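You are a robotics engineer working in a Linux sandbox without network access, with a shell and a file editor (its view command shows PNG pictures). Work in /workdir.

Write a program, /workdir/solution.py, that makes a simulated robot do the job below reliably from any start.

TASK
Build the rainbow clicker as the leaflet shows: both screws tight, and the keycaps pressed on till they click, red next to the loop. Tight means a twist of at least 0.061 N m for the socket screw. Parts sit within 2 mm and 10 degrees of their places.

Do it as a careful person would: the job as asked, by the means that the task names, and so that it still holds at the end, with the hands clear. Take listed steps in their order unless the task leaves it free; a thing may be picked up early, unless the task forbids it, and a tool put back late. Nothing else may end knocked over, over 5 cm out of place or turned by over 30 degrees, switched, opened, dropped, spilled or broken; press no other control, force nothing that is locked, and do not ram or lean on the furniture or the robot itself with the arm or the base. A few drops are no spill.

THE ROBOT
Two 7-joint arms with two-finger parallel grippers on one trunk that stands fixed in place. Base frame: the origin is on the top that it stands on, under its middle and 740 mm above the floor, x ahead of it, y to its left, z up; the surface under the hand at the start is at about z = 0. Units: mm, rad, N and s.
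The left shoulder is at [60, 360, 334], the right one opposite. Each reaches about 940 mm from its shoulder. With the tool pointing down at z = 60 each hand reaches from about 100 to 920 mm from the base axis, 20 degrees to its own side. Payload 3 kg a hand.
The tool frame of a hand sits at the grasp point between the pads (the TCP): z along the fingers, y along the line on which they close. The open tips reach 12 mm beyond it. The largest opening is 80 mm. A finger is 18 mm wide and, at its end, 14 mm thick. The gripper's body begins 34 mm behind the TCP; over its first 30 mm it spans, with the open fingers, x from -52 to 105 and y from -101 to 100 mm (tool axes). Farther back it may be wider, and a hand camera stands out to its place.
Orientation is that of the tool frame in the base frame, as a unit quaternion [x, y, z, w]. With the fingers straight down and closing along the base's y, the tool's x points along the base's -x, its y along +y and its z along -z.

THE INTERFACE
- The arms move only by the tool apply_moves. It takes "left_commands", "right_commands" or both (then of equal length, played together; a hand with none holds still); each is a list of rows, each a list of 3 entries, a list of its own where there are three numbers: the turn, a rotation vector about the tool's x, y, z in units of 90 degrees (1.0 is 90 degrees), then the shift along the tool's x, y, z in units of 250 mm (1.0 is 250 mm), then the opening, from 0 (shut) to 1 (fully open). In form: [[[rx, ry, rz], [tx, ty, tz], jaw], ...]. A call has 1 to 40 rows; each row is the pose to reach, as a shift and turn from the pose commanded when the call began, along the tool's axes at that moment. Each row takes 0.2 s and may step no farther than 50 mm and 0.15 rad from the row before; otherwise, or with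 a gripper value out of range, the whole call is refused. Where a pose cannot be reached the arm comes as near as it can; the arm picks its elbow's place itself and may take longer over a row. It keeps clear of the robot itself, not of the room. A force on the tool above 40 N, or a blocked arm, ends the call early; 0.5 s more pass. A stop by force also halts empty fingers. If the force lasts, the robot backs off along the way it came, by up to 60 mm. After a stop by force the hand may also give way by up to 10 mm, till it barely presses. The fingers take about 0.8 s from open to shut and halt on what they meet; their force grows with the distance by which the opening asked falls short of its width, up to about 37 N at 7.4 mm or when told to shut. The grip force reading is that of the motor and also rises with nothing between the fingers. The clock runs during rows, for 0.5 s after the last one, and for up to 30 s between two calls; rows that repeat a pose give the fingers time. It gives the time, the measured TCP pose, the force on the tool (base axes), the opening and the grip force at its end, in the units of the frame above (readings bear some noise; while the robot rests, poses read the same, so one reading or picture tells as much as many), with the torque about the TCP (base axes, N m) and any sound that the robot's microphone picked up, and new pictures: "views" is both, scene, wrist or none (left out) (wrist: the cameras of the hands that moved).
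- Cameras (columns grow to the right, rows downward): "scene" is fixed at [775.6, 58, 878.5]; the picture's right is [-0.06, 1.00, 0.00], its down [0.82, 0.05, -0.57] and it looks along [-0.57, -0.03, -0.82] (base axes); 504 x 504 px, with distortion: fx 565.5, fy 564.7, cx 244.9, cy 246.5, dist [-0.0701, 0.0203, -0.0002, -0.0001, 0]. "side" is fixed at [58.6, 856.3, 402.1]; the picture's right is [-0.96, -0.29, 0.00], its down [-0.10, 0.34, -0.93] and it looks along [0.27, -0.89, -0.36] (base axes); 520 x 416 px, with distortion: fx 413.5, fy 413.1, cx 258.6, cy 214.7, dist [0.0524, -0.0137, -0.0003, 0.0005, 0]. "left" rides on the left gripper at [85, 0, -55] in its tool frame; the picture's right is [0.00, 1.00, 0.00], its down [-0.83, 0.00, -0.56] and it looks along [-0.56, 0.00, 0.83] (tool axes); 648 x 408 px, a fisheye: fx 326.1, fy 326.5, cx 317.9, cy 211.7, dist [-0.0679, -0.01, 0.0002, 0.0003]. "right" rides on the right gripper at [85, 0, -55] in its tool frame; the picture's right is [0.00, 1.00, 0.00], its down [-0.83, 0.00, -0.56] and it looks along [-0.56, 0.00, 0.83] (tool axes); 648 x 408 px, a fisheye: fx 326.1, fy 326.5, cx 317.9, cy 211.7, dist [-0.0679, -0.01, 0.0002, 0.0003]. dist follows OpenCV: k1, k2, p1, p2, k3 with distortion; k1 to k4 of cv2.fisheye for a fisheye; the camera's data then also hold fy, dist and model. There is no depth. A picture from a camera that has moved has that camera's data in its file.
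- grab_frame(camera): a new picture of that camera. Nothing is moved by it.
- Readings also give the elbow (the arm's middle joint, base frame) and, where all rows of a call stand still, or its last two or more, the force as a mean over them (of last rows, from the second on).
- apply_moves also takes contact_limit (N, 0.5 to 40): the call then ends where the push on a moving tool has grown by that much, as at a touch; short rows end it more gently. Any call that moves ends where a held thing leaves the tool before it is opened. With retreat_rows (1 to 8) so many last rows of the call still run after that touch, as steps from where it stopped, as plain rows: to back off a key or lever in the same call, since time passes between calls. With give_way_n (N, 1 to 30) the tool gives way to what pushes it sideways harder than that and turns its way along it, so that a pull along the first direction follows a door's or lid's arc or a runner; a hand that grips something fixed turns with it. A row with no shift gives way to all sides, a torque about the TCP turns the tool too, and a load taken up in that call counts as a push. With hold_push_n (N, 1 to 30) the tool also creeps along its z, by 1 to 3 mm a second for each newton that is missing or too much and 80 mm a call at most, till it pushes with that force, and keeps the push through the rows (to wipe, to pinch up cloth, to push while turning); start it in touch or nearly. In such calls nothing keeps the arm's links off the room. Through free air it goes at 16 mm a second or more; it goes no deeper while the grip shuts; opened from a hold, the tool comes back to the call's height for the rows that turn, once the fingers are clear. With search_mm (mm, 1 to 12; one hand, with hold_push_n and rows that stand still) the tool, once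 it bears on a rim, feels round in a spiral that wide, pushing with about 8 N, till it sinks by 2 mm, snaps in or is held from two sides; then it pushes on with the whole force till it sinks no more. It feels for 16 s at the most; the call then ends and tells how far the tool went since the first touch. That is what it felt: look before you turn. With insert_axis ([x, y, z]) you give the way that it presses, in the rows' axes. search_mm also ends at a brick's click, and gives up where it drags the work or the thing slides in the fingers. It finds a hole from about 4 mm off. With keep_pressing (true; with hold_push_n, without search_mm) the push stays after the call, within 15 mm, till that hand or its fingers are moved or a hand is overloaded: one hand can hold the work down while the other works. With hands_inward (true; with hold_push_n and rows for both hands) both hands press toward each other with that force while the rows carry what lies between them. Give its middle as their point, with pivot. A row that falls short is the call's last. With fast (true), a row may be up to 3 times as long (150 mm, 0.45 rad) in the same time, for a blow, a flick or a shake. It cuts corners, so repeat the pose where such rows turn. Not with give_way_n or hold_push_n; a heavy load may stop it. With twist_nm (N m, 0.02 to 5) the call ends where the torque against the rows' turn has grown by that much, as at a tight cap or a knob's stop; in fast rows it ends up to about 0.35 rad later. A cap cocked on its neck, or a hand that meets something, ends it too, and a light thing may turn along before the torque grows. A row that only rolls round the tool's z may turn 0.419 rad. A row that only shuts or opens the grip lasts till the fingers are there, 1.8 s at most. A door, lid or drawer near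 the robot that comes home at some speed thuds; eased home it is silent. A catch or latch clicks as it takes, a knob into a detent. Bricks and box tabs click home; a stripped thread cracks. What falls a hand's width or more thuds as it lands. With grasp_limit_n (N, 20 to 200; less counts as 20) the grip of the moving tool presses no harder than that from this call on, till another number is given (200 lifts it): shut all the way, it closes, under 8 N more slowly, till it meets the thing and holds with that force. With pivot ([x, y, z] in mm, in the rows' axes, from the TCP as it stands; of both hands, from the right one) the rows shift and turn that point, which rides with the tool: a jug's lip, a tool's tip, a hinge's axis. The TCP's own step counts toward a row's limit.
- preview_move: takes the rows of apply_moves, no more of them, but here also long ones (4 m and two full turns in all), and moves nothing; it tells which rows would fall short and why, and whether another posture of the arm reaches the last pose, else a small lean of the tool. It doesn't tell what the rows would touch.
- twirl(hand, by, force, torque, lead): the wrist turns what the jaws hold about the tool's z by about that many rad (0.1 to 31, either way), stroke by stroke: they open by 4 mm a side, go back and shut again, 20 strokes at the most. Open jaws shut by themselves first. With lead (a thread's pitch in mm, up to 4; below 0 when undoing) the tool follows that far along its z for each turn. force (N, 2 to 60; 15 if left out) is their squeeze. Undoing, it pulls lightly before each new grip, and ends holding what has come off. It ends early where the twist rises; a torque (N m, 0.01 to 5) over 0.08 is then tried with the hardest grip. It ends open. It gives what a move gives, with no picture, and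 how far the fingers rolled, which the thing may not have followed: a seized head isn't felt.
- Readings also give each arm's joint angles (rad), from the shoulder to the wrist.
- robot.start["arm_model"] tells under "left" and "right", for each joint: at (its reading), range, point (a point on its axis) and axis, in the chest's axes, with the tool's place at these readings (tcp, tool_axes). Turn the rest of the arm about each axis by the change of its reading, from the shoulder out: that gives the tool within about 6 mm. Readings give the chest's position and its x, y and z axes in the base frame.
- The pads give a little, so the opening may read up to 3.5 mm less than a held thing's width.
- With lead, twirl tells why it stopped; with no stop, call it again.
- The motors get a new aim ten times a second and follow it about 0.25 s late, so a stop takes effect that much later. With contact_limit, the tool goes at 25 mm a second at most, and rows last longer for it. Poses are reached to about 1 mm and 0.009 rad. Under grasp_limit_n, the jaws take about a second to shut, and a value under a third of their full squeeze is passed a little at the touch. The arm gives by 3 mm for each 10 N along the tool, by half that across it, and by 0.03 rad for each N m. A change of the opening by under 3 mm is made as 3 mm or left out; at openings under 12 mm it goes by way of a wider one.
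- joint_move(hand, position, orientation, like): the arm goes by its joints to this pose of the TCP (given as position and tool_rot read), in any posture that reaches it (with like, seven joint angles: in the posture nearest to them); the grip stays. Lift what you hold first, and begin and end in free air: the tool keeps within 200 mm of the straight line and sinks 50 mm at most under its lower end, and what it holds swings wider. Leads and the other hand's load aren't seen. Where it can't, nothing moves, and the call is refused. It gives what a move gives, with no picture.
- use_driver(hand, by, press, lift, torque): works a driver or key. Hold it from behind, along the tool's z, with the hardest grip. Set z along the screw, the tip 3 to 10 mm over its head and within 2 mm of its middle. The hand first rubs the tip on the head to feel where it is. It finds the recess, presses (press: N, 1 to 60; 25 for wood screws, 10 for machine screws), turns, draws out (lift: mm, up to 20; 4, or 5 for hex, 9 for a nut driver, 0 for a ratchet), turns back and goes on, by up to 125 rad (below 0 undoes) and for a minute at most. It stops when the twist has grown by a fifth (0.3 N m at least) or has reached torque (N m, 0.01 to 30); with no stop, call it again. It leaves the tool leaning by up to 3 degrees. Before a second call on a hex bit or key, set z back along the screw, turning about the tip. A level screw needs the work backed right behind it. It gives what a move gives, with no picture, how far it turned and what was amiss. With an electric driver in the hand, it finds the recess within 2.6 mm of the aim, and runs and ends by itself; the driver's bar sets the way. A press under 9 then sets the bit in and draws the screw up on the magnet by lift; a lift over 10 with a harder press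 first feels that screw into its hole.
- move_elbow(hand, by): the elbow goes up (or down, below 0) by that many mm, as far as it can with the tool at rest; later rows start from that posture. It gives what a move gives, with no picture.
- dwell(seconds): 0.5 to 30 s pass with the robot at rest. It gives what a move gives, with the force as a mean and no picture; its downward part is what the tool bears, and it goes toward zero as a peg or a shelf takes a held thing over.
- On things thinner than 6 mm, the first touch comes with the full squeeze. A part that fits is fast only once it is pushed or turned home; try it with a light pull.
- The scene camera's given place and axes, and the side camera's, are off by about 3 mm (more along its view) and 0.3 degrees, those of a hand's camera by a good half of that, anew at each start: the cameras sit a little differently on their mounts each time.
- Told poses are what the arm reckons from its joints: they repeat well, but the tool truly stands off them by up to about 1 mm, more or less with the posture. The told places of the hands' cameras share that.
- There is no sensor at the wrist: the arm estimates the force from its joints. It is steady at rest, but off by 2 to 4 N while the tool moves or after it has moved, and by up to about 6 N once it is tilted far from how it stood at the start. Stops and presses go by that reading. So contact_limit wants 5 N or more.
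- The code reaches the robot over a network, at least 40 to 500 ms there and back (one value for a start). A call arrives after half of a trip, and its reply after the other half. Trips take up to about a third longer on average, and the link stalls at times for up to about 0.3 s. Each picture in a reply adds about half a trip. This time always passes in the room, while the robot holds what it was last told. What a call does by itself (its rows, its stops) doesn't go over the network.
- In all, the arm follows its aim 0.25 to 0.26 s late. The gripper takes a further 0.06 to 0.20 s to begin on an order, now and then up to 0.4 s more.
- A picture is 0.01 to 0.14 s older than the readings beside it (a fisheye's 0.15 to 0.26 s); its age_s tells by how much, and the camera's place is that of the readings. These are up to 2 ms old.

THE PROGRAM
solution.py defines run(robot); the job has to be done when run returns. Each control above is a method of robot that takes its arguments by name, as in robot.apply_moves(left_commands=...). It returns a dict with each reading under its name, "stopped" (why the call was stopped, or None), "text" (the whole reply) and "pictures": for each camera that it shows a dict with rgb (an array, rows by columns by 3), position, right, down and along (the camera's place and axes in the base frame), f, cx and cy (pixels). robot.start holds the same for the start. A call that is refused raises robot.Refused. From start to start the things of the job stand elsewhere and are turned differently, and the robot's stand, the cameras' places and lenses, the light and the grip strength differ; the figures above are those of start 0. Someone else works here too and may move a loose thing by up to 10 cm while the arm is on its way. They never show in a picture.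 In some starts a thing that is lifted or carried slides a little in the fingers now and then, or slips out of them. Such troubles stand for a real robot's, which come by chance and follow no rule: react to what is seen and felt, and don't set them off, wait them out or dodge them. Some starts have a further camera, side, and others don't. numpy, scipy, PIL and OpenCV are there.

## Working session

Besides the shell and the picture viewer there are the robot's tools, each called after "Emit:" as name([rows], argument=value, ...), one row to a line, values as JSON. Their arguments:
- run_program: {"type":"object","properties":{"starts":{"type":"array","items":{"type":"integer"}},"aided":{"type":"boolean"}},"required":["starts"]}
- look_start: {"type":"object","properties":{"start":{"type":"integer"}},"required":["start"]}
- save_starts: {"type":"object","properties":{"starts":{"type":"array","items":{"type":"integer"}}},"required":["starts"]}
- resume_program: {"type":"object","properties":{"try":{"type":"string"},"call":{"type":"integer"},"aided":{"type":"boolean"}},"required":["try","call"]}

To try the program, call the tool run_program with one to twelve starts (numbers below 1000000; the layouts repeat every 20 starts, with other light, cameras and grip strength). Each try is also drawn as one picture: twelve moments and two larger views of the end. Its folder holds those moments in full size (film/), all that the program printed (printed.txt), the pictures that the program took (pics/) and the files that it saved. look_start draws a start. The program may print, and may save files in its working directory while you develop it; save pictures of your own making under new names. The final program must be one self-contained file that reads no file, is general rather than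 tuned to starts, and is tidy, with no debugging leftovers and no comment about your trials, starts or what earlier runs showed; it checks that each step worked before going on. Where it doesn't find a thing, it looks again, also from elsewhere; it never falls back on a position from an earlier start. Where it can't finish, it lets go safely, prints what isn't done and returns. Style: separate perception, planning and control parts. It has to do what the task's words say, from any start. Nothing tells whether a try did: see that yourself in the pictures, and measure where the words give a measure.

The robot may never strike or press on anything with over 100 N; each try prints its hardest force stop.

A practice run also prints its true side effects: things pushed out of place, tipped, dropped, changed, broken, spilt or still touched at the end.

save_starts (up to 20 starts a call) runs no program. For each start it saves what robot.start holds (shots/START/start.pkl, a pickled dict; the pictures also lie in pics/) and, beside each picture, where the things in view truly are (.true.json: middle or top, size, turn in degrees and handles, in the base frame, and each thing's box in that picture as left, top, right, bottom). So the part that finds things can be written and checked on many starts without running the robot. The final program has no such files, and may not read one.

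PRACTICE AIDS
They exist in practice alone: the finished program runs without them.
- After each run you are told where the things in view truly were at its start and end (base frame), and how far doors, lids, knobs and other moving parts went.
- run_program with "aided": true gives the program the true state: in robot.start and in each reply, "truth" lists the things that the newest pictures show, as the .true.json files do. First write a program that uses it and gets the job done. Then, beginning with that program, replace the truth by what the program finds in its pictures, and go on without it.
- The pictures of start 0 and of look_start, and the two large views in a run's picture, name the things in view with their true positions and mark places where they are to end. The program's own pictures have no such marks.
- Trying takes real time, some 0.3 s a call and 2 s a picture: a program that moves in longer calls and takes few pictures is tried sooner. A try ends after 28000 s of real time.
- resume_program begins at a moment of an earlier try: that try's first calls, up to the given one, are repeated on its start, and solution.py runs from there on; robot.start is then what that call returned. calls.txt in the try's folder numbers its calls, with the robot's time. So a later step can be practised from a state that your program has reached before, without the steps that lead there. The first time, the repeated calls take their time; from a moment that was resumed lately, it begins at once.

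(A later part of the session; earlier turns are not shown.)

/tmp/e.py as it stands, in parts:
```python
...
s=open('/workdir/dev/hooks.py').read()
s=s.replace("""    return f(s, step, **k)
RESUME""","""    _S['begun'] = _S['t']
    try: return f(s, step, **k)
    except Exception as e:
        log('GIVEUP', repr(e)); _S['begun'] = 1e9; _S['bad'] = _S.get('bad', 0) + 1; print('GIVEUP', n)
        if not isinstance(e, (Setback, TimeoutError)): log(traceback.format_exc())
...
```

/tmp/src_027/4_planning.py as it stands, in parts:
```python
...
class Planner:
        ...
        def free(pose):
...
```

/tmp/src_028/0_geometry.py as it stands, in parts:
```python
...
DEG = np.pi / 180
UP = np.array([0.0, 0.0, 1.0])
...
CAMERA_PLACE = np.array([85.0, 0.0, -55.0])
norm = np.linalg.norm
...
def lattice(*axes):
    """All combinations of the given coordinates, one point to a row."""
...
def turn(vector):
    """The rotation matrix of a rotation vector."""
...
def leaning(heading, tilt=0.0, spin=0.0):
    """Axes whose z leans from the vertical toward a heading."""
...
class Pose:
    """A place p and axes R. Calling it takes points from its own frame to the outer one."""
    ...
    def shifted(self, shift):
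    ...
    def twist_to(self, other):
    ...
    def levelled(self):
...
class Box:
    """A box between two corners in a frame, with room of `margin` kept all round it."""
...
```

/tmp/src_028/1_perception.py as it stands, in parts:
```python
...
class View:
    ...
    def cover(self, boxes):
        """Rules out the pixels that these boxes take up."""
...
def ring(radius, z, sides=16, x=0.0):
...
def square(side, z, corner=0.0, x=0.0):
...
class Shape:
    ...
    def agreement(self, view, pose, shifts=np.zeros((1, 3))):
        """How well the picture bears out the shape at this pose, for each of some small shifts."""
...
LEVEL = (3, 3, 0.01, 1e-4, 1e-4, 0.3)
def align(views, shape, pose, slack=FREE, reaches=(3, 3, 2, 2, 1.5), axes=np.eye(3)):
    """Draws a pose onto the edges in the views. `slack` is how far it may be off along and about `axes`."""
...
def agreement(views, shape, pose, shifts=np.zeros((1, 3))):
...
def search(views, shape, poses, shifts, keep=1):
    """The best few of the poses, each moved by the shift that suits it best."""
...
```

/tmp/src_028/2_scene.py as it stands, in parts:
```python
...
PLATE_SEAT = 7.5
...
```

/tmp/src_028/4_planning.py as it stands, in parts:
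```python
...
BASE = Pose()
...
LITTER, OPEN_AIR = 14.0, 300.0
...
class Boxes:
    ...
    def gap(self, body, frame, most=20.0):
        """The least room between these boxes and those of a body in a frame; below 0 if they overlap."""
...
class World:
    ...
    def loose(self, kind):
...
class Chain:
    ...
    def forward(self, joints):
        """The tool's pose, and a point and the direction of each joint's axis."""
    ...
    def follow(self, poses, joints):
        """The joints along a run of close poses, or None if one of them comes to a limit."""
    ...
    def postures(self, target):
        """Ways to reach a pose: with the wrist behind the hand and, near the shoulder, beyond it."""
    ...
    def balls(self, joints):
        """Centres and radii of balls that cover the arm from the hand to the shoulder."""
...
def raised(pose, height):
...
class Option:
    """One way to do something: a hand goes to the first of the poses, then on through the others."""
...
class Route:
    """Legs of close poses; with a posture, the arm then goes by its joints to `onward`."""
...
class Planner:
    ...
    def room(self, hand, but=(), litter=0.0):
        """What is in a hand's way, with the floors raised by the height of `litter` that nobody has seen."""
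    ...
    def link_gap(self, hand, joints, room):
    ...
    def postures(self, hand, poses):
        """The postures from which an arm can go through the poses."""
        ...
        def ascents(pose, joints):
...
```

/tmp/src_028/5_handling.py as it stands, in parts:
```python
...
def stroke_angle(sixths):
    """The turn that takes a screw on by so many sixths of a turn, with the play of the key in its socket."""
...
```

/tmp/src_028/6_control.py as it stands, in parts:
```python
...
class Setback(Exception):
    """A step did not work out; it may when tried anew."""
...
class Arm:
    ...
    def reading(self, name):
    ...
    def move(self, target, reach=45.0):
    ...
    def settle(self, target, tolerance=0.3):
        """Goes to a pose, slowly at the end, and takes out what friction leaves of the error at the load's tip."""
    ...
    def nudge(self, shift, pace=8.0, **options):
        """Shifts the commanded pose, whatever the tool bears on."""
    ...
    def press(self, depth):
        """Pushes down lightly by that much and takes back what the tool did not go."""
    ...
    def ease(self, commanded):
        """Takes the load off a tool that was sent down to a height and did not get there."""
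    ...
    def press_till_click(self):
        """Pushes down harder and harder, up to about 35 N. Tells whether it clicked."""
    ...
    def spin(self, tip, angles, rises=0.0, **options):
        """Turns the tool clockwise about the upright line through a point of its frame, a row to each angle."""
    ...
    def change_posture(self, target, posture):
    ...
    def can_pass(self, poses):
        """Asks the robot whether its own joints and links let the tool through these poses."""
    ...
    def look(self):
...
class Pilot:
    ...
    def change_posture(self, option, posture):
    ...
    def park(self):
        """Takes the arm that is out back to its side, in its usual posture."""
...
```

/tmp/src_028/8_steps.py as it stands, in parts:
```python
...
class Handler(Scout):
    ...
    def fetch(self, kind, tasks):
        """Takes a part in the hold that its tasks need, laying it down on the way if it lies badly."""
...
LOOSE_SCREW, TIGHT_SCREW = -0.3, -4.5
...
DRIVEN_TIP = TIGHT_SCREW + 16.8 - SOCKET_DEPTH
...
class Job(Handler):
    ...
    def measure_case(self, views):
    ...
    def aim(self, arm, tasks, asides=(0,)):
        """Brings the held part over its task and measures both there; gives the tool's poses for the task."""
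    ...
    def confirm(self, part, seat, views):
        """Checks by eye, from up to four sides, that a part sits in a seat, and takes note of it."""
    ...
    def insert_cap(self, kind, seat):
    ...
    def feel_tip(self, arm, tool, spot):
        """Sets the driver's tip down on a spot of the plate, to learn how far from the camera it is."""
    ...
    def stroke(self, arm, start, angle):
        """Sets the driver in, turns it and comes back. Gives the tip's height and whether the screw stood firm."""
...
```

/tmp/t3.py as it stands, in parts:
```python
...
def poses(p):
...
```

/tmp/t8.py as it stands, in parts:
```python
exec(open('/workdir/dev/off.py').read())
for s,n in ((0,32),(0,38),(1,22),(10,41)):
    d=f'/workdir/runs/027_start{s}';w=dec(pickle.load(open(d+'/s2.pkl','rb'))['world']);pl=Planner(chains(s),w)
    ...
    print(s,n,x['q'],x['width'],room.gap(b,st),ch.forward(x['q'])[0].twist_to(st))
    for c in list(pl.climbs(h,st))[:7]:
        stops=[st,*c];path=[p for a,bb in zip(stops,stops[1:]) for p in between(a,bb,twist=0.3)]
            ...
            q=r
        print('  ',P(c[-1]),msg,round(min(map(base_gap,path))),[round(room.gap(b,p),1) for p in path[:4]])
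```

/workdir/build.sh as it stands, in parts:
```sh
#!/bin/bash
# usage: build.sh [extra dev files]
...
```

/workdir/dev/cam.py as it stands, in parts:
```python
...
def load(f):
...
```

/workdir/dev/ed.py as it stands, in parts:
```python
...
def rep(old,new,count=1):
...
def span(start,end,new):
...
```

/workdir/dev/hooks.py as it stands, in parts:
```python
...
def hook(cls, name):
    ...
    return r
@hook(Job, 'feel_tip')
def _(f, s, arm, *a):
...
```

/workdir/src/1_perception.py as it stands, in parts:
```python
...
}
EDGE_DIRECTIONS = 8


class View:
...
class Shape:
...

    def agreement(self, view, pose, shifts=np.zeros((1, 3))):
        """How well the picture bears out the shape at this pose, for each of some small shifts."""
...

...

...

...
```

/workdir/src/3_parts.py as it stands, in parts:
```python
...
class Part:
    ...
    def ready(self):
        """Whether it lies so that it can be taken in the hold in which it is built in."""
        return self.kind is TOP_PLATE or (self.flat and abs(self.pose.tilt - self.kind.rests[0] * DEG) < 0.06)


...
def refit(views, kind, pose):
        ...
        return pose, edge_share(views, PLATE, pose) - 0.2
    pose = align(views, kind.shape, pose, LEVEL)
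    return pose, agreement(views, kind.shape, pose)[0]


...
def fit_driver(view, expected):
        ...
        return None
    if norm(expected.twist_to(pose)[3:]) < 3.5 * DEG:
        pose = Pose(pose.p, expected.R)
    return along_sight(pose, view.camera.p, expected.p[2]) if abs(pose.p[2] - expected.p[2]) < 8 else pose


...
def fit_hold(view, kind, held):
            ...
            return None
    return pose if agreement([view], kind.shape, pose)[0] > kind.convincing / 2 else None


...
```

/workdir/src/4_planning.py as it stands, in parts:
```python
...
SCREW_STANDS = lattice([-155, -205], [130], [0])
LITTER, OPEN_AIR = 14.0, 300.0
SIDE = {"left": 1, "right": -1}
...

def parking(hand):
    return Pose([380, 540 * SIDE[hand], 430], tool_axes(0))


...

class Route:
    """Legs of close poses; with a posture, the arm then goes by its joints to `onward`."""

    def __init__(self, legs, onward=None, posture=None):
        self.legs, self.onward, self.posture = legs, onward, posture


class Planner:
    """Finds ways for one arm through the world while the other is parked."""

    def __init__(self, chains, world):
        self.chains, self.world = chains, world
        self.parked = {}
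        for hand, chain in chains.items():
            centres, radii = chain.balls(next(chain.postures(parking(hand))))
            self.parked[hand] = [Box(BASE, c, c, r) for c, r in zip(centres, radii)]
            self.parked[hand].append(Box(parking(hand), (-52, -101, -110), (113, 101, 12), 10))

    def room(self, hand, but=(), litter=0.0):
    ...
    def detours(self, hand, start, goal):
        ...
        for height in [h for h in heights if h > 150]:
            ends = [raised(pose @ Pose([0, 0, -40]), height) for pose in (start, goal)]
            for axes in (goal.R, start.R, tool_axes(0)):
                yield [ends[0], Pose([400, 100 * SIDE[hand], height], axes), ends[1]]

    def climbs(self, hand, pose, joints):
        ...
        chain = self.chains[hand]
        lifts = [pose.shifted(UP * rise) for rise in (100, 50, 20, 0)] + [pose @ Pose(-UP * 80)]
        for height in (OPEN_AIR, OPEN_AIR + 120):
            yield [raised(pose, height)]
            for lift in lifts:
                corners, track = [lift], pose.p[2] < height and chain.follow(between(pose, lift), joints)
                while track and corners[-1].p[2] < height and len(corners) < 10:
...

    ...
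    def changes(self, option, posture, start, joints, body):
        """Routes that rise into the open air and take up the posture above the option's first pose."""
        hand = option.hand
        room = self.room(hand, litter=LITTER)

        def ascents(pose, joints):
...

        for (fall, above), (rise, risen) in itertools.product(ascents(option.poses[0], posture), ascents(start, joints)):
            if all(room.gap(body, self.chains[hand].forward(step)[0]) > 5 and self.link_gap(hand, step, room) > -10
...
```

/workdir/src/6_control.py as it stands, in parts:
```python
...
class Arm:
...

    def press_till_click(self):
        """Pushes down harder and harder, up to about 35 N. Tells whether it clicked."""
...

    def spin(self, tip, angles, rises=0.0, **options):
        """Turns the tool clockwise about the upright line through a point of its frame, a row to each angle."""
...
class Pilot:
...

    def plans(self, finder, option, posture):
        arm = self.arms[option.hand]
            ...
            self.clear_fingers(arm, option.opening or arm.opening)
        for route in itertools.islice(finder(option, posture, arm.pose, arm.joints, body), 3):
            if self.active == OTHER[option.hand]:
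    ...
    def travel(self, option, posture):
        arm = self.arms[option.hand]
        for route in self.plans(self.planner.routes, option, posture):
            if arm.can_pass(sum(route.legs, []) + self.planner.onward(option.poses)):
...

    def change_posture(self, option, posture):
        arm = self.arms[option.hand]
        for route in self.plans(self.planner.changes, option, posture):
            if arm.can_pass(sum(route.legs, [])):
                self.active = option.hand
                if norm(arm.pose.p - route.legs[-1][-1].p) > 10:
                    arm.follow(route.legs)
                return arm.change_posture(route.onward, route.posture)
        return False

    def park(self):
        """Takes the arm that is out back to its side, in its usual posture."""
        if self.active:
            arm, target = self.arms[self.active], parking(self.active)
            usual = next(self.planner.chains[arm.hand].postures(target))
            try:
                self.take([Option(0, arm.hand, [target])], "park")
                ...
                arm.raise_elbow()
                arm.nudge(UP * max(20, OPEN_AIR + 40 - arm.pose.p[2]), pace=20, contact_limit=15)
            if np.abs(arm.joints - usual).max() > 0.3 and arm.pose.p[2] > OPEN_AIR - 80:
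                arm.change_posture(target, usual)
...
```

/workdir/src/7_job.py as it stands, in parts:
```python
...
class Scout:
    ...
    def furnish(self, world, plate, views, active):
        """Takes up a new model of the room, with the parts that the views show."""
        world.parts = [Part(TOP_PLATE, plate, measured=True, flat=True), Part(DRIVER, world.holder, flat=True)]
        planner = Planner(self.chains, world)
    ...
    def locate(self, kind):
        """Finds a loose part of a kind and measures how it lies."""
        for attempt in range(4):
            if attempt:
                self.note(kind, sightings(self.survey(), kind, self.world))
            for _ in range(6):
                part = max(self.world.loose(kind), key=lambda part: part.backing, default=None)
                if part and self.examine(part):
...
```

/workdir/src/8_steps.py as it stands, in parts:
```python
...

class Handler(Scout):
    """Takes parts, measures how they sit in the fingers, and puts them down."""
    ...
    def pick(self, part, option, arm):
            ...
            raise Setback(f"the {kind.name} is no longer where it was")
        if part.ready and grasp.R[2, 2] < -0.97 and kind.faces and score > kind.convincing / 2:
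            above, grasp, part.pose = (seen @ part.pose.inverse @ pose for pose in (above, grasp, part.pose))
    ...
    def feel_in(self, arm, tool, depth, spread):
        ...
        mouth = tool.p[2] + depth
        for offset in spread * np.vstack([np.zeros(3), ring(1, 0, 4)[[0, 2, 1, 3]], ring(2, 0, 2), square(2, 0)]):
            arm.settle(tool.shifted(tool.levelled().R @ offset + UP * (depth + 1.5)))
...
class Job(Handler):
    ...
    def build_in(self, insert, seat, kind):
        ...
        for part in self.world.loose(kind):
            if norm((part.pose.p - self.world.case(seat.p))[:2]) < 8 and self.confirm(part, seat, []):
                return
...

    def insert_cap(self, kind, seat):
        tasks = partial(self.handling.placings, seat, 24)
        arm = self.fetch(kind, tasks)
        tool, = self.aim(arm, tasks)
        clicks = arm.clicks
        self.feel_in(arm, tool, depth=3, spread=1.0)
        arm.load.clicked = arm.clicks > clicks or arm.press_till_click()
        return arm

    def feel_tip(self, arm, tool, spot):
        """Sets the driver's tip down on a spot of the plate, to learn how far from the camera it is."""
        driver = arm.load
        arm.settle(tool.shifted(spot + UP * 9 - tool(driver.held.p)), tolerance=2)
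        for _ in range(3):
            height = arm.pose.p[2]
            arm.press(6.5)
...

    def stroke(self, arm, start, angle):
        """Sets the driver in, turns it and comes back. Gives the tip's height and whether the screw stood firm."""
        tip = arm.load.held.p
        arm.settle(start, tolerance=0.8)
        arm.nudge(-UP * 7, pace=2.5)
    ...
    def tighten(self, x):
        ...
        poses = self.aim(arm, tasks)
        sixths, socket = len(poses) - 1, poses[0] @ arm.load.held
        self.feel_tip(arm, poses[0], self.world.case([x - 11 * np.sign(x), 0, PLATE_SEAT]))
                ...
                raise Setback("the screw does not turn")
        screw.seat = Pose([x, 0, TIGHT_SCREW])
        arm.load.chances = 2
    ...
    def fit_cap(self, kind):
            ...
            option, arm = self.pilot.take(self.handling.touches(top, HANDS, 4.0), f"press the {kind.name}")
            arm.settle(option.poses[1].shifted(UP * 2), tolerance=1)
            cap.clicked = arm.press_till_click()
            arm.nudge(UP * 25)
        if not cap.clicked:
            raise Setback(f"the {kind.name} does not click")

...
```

View /workdir/pics/a.png

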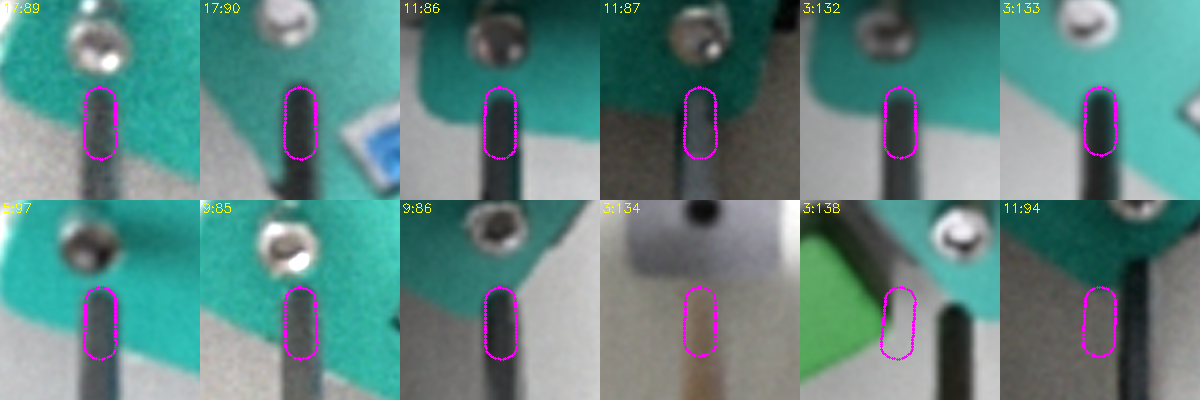

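```bash
cd /workdir && grep -c crack runs/028_*/log.txt | tr '\n' ' '; python - <<'E'
import sys;sys.path.insert(0,'dev')
from ed import *
# driver
rep('''    if norm(expected.twist_to(pose)[3:]) < 3.5 * DEG:
        pose = Pose(pose.p, expected.R)
''','''    if norm(pose.p - expected.p) < 5 and norm(expected.twist_to(pose)[3:]) < 3.5 * DEG:
        return expected
''')
rep('''    pose = align(views, kind.shape, pose, LEVEL)
    return pose, agreement(views, kind.shape, pose)[0]
''','''    if kind is DRIVER and pose.tilt < 0.2:
        upright = Pose(pose(UP * 18), leaning(pose.yaw))
        leans = lattice(*[np.linspace(-0.06, 0.06, 7)] * 2, [-0.3, 0, 0.3])
        pose, = search(views, kind.shape, [upright @ Pose(R=turn(lean)) @ Pose(-UP * 18) for lean in leans], NO_SHIFT)
    pose = align(views, kind.shape, pose, LEVEL)
    return pose, agreement(views, kind.shape, pose)[0]
''')
rep('''EDGE_DIRECTIONS = 8
''','''EDGE_DIRECTIONS = 8
NO_SHIFT = np.zeros((1, 3))
''')
rep('shifts=np.zeros((1, 3))','shifts=NO_SHIFT',2)
rep('self.kind.rests[0] * DEG) < 0.06)','self.kind.rests[0] * DEG) < 0.1)')
rep('''    return pose if agreement([view], kind.shape, pose)[0] > kind.convincing / 2 else None''','''    glossy = kind in CAPS  # seen from so low, its top mirrors the room
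    return pose if agreement([view], kind.shape, pose)[0] > (-0.05 if glossy else kind.convincing / 2) else None''')
rep('''        if part.ready and grasp.R[2, 2] < -0.97 and kind.faces and score > kind.convincing / 2:''','''        if part.ready and grasp.R[2, 2] < -0.97 and kind not in (SCREW, DRIVER) and score > kind.convincing / 2:''')
rep('''        world.parts = [Part(TOP_PLATE, plate, measured=True, flat=True), Part(DRIVER, world.holder, flat=True)]''','''        world.parts = [Part(TOP_PLATE, plate, measured=True, flat=True)]''')
rep('''        for attempt in range(4):
            if attempt:
''','''        for attempt in range(4):
            if kind is DRIVER and not self.world.loose(kind):
                self.world.parts.append(Part(kind, self.world.holder, 0.5, flat=True))
            if attempt:
''')
span('    def feel_tip(self, arm, tool, spot):','    def stroke(','''    def measure_tip(self, arm, tool, spot):
        """Sets the driver's tip down on a spot of the plate to feel its height, then measures it there by eye."""
        driver = arm.load
        arm.settle(tool.shifted(spot + UP * 9 - tool(driver.held.p)), tolerance=2)
        for _ in range(3):
            height = arm.pose.p[2]
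            arm.press(6.5)
            if height - arm.pose.p[2] < 5:
                break
        driver.held = arm.pose.inverse @ along_sight(arm.pose @ driver.held, arm.pose(CAMERA_PLACE), spot[2])
        arm.nudge(UP * 5)
        view = arm.look()
        driver.held = view.tool.inverse @ fit_tip(view, view.tool @ driver.held)
        view.cover(DRIVER.boxes(view.tool @ driver.held, 0.5))
        arm.nudge(UP * 11)
        self.measure_case([view])

''')
rep('arm.settle(start, tolerance=0.8)','arm.settle(start, tolerance=0.4)')
span('        sixths, socket = len(poses) - 1','        screw.seat = Pose','''        sixths, socket = len(poses) - 1, self.world.case.inverse @ poses[0] @ arm.load.held
        self.measure_tip(arm, poses[0], self.world.case([x - 13 * np.sign(x), 0, PLATE_SEAT]))
        tool = self.world.case @ socket @ arm.load.held.inverse
        arm.move(tool.shifted(UP * 14))
        lowest, firm, misses = [DRIVEN_TIP + LOOSE_SCREW - TIGHT_SCREW], 0, 0
        while firm < 2:
            start = tool.shifted(0.8 * PROBES[misses % 5] + UP * (lowest[-1] + 5 - DRIVEN_TIP))
            height, stood = self.stroke(arm, start, stroke_angle(sixths))
            misses += height > lowest[-1] + 1.5
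            lowest.append(np.clip(height, DRIVEN_TIP, lowest[-1]))
            firm += stood and height < DRIVEN_TIP + 2.5
            if firm < 2 and len(lowest) > 28 // sixths and lowest[-28 // sixths] - lowest[-1] < 0.3:
                self.handling.failures.append(tool)
                raise Setback("the screw does not turn")
''')
rep('''        for offset in spread * np.vstack([np.zeros(3), ring(1, 0, 4)[[0, 2, 1, 3]], ring(2, 0, 2), square(2, 0)]):''','''        for offset in spread * PROBES:''')
rep('''class Handler(Scout):''','''# Where to try, in this order, round a place at which something does not go in.
PROBES = np.vstack([np.zeros(3), ring(1, 0, 4)[[0, 2, 1, 3]], ring(2, 0, 2), square(2, 0)])


class Handler(Scout):''')
# caps
span('    def insert_cap(self, kind, seat):','    def measure_tip(','''    def insert_cap(self, kind, seat):
        """Presses a keycap on its stem till it clicks, or till the fingers slide down its sides."""
        tasks = partial(self.handling.placings, seat, 24)
        arm = self.fetch(kind, tasks)
        tool, = self.aim(arm, tasks)
        for offset in PROBES[:5]:
            arm.settle(tool.shifted(tool.levelled().R @ offset + UP * 5))
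            arm.load.clicked = arm.press_till_click(4)
            if arm.load.clicked or arm.pose.p[2] < tool.p[2] - 2:
                return arm
            arm.nudge(UP * 4)
        self.handling.failures.append(tool)
        raise Setback(f"the {kind.name} does not click")

''')
span('    def press_till_click(self):','    def spin(','''    def press_till_click(self, way):
        """Goes down a short way, then pushes harder and harder, up to about 35 N. Tells whether it clicked."""
        commanded, clicks = self.pose.p[2], self.clicks
        for step in (way + 4, 2.5, 2.5, 2, 1.5, 1.5):
            commanded -= step
            if self.nudge(-UP * step, pace=1.5):
                return self.clicks > clicks
            if self.clicks > clicks or norm(self.reading("contact_force")) > 33:
                break
        self.ease(commanded)
        return self.clicks > clicks

''')
rep('''            arm.settle(option.poses[1].shifted(UP * 2), tolerance=1)
            cap.clicked = arm.press_till_click()
            arm.nudge(UP * 25)
        if not cap.clicked:
''','''            arm.settle(option.poses[1].shifted(UP * 4), tolerance=1)
            cap.clicked = arm.press_till_click(3)
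            arm.nudge(UP * 25)
        if not cap.clicked:
            cap.seat, cap.measured, cap.flat = None, True, True
''')
rep('''            if norm((part.pose.p - self.world.case(seat.p))[:2]) < 8 and self.confirm(part, seat, []):''','''            over = not part.measured and norm((part.pose.p - self.world.case(seat.p))[:2]) < 8
            if over and self.confirm(part, seat, []):''')
# planner
rep('''            self.parked[hand] = [Box(BASE, c, c, r) for c, r in zip(centres, radii)]
            self.parked[hand].append(Box(parking(hand), (-52, -101, -110), (113, 101, 12), 10))
''','''            self.parked[hand] = [Box(BASE, c, c, r) for c, r in zip(centres, [*radii[:-1], SHOULDER_ROOM])]
            self.parked[hand] += [Box(BASE, centres[-1], centres[-1] - UP * 180, 84),
                                  Box(parking(hand), (-52, -101, -110), (113, 101, 12), 10)]
''')
rep('LITTER, OPEN_AIR = 14.0, 300.0','LITTER, OPEN_AIR, SHOULDER_ROOM = 14.0, 300.0, 146.0')
rep('''def parking(hand):''','''def inward(pose, way):
    """A pose moved toward the middle of the table, by that much at most."""
    shift = ([400, 0, 0] - pose.p) * [1, 1, 0]
    return pose.shifted(shift * min(1, way / (norm(shift) + 1e-9)))


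def parking(hand):''')
rep('''            ends = [raised(pose @ Pose([0, 0, -40]), height) for pose in (start, goal)]
            for axes in''','''            ends = [raised(inward(pose, 100), height) for pose in (start, goal)]
            yield ends
            for axes in''')
rep('''            yield [raised(pose, height)]
            for lift in lifts:''','''            yield [raised(pose, height)]
            yield [raised(inward(pose, 160), height)]
            for lift in lifts:''')
span('class Route:','class Planner:','''class Route:
    """Legs of close poses, then poses that the arm goes to by its joints, each with the posture to take there."""

    def __init__(self, legs, stations=()):
        self.legs, self.stations = legs, stations


''')
rep('''        self.parked = {}
        for hand, chain in chains.items():
            centres, radii = chain.balls(next(chain.postures(parking(hand))))''','''        self.parked, self.usual = {}, {hand: next(chain.postures(parking(hand))) for hand, chain in chains.items()}
        for hand, chain in chains.items():
            centres, radii = chain.balls(self.usual[hand])''')
span('        for (fall, above), (rise, risen) in itertools.product(',None,'''        def free(*postures):
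            steps = np.vstack([np.linspace(a, b, 25) for a, b in zip(postures, postures[1:])])
            return all(room.gap(body, self.chains[hand].forward(step)[0]) > 0 and self.link_gap(hand, step, room) > -10
                       for step in steps)

        for (rise, risen), (fall, above) in itertools.product(ascents(start, joints), ascents(option.poses[0], posture)):
            for detour in ([], [(parking(hand), self.usual[hand])]):
                stations = detour + [(fall[-1][-1], above)]
                if free(risen, *(posture for _, posture in stations)):
                    yield Route(rise, stations)


''')
rep('''"""Routes that rise into the open air and take up the posture above the option's first pose."""''','''"""Routes that rise into the open air and take up the posture above the option's first pose.

        Near the shoulder the wrist has no room to turn over, so these also lead by way of the parking place.
        """''')
rep('itertools.islice(finder(option, posture, arm.pose, arm.joints, body), 3)','itertools.islice(finder(option, posture, arm.pose, arm.joints, body), count)')
rep('def plans(self, finder, option, posture):','def plans(self, finder, option, posture, count):')
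rep('self.plans(self.planner.routes, option, posture)','self.plans(self.planner.routes, option, posture, 3)')
span('''    def change_posture(self, option, posture):''','    def park(self):','''    def change_posture(self, option, posture):
        arm = self.arms[option.hand]
        plans = self.plans(self.planner.changes, option, posture, 24)
        for legs, routes in itertools.groupby(plans, lambda route: route.legs):
            if arm.can_pass(sum(legs, [])):
                self.active = option.hand
                if norm(arm.pose.p - legs[-1][-1].p) > 10:
                    arm.follow(legs)
                return any(all(arm.change_posture(*station) for station in route.stations)
                           for route in itertools.islice(routes, 3))
        return False

''')
rep('''            arm, target = self.arms[self.active], parking(self.active)
            usual = next(self.planner.chains[arm.hand].postures(target))
''','''            arm, target, usual = self.arms[self.active], parking(self.active), self.planner.usual[self.active]
''')
rep('''                arm.nudge(UP * max(20, OPEN_AIR + 40 - arm.pose.p[2]), pace=20, contact_limit=15)''','''                arm.nudge(raised(inward(arm.pose, 160), OPEN_AIR + 40).p - arm.pose.p, pace=20, contact_limit=15)''')
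E
sed -i "s/@hook(Job, 'feel_tip')/@hook(Job, 'measure_tip')/" dev/hooks.py; cat >> dev/hooks.py <<'E'
@hook(Arm, 'press_till_click')
def _(f, s, way):
    r = f(s, way); log('    click', r, 'at', s.pose.p[2] - _S['job'].world.kit.p[2]); return r
E
sed -i 's/027_/028_/; s/\[8:110\]/[8:200:2]/' /tmp/t7.py; python /tmp/t7.py
```

```text
runs/028_start11/log.txt:0 runs/028_start13/log.txt:0 runs/028_start14/log.txt:0 runs/028_start15/log.txt:0 runs/028_start17/log.txt:0 runs/028_start3/log.txt:0 runs/028_start5/log.txt:0 runs/028_start9/log.txt:0 13 030 left [ 67. -97.  40.] y-81 t180 [ 0.8  0.5  0.6  2.5 -0.8  0.4 -2.4] noascent 0  68.6
17 054 left [289. 356.  43.] y-179 t180 [-0.1  0.3  0.4  2.7  2.5 -0.2 -2.3] noascent 0  32.0
Counter({'noascent': 4}) 516 34.75077033042908
```

```bash
cd /workdir && sed -i "s/((0,32),(0,38),(1,22),(10,41))/((17,54),(13,30))/; s/027_/028_/; s/pl.climbs(h,st)/pl.climbs(h,st,x['q'])/; s/\[round(room.gap(b,p),1) for p in path\[:4\]\]/np.round([room.gap(b,p) for p in path]),round(pl.link_gap(h,q,room))/" /tmp/t8.py; cat >> /tmp/t8.py <<'E'
    o=Option(0,h,[parking(h)]);print(len(list(pl.routes(o,pl.usual[h],st,x['q'],b))))
E
python /tmp/t8.py | cut -c1-170
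```

```text
17 54 [-0.13  0.28  0.35  2.74  2.53 -0.17 -2.32] 27.7 9.163816669319672 [ 0.05 -0.09 -0.02  0.   -0.    0.  ]
   [289. 356. 300.] y-179 t180 fail 1/6 [-0.62  0.17  0.78  2.73  2.73 -0.31 -2.59] None 32 [20. 20. 20. 20. 20. 20.] 84
   [337. 203. 300.] y-179 t180 fail 1/7 [-0.45  0.2   0.7   2.71  2.68 -0.3  -2.45] None 41 [20. 20. 20. 20. 20. 20. 20.] 84
   [384. 431. 353.] y163 t123 fail 4/12 [-0.7  -0.05  0.83  2.73  2.81 -0.33 -2.69] [-0.7  -0.16  0.82  2.73  2.84 -0.33 -2.72] 32 [16. 20. 20. 20. 20. 20. 20. 20. 20. 20
   [411. 402. 367.] y166 t123 ok 32 [12. 11.  4. 20. 20. 20. 20. 20. 20. 20. 20.] 104
   [429. 375. 367.] y175 t123 ok 32 [ 9.  7. -1. 15. 20. 20. 20. 20. 20. 20. 20.] 106
   [289. 356. 420.] y-179 t180 fail 1/9 [-0.61  0.17  0.77  2.73  2.72 -0.31 -2.58] None 32 [20. 20. 20. 20. 20. 20. 20. 20. 20.] 83
   [337. 203. 420.] y-179 t180 fail 1/10 [-0.49  0.2   0.72  2.72  2.69 -0.3  -2.48] None 38 [20. 20. 20. 20. 20. 20. 20. 20. 20. 20.] 83
0
13 30 [ 0.78  0.5   0.64  2.45 -0.84  0.39 -2.4 ] 28.4 11.989421341330079 [ 0.35 -0.21 -0.19  0.    0.   -0.  ]
   [ 67. -97. 300.] y-81 t180 ok 69 [19. 20. 20. 11.  1.  4.] 51
   [220. -52. 300.] y-81 t180 fail 5/7 [ 0.24 -0.32  1.08  2.54  0.41  0.79 -3.55] [ 0.26 -0.4   0.97  2.5   0.42  0.91 -3.62] 79 [13. 20. 20. 20. 20. 20. 20.] 114
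   [ 143. -129.  332.] y-89 t134 ok 62 [13. 20. 20. 20. 16.  4. -3. -6. -3.  5. 16.] 45
   [ 143. -151.  357.] y-91 t134 ok 51 [ 12.  20.  20.  20.   3. -12. -15.  -8.   7.  20.] 66
   [ 145. -165.  362.] y-91 t134 ok 43 [ 12.  20.  20.   6. -16. -22. -14.   3.  20.] 78
   [ 147. -176.  363.] y-91 t134 ok 37 [ 12.  20.  20.   9. -17. -27. -20.  -2.  11.] 81
   [ 142. -137.  345.] y-90 t134 ok 58 [16. 20. 20. 19.  4. -7. -9. -4.  8. 20.] 55
1
```

```bash
cd /workdir && python - <<'E'
import sys;sys.path.insert(0,'dev')
from ed import *
rep('for rise in (100, 50, 20, 0)]','for rise in (100, 75, 50, 20, 0)]')
rep('arm.pose.p[2] > OPEN_AIR - 80','arm.pose.p[2] > 120')
E
./build.sh dev/hooks.py
```

```text
2550 solution.py
```

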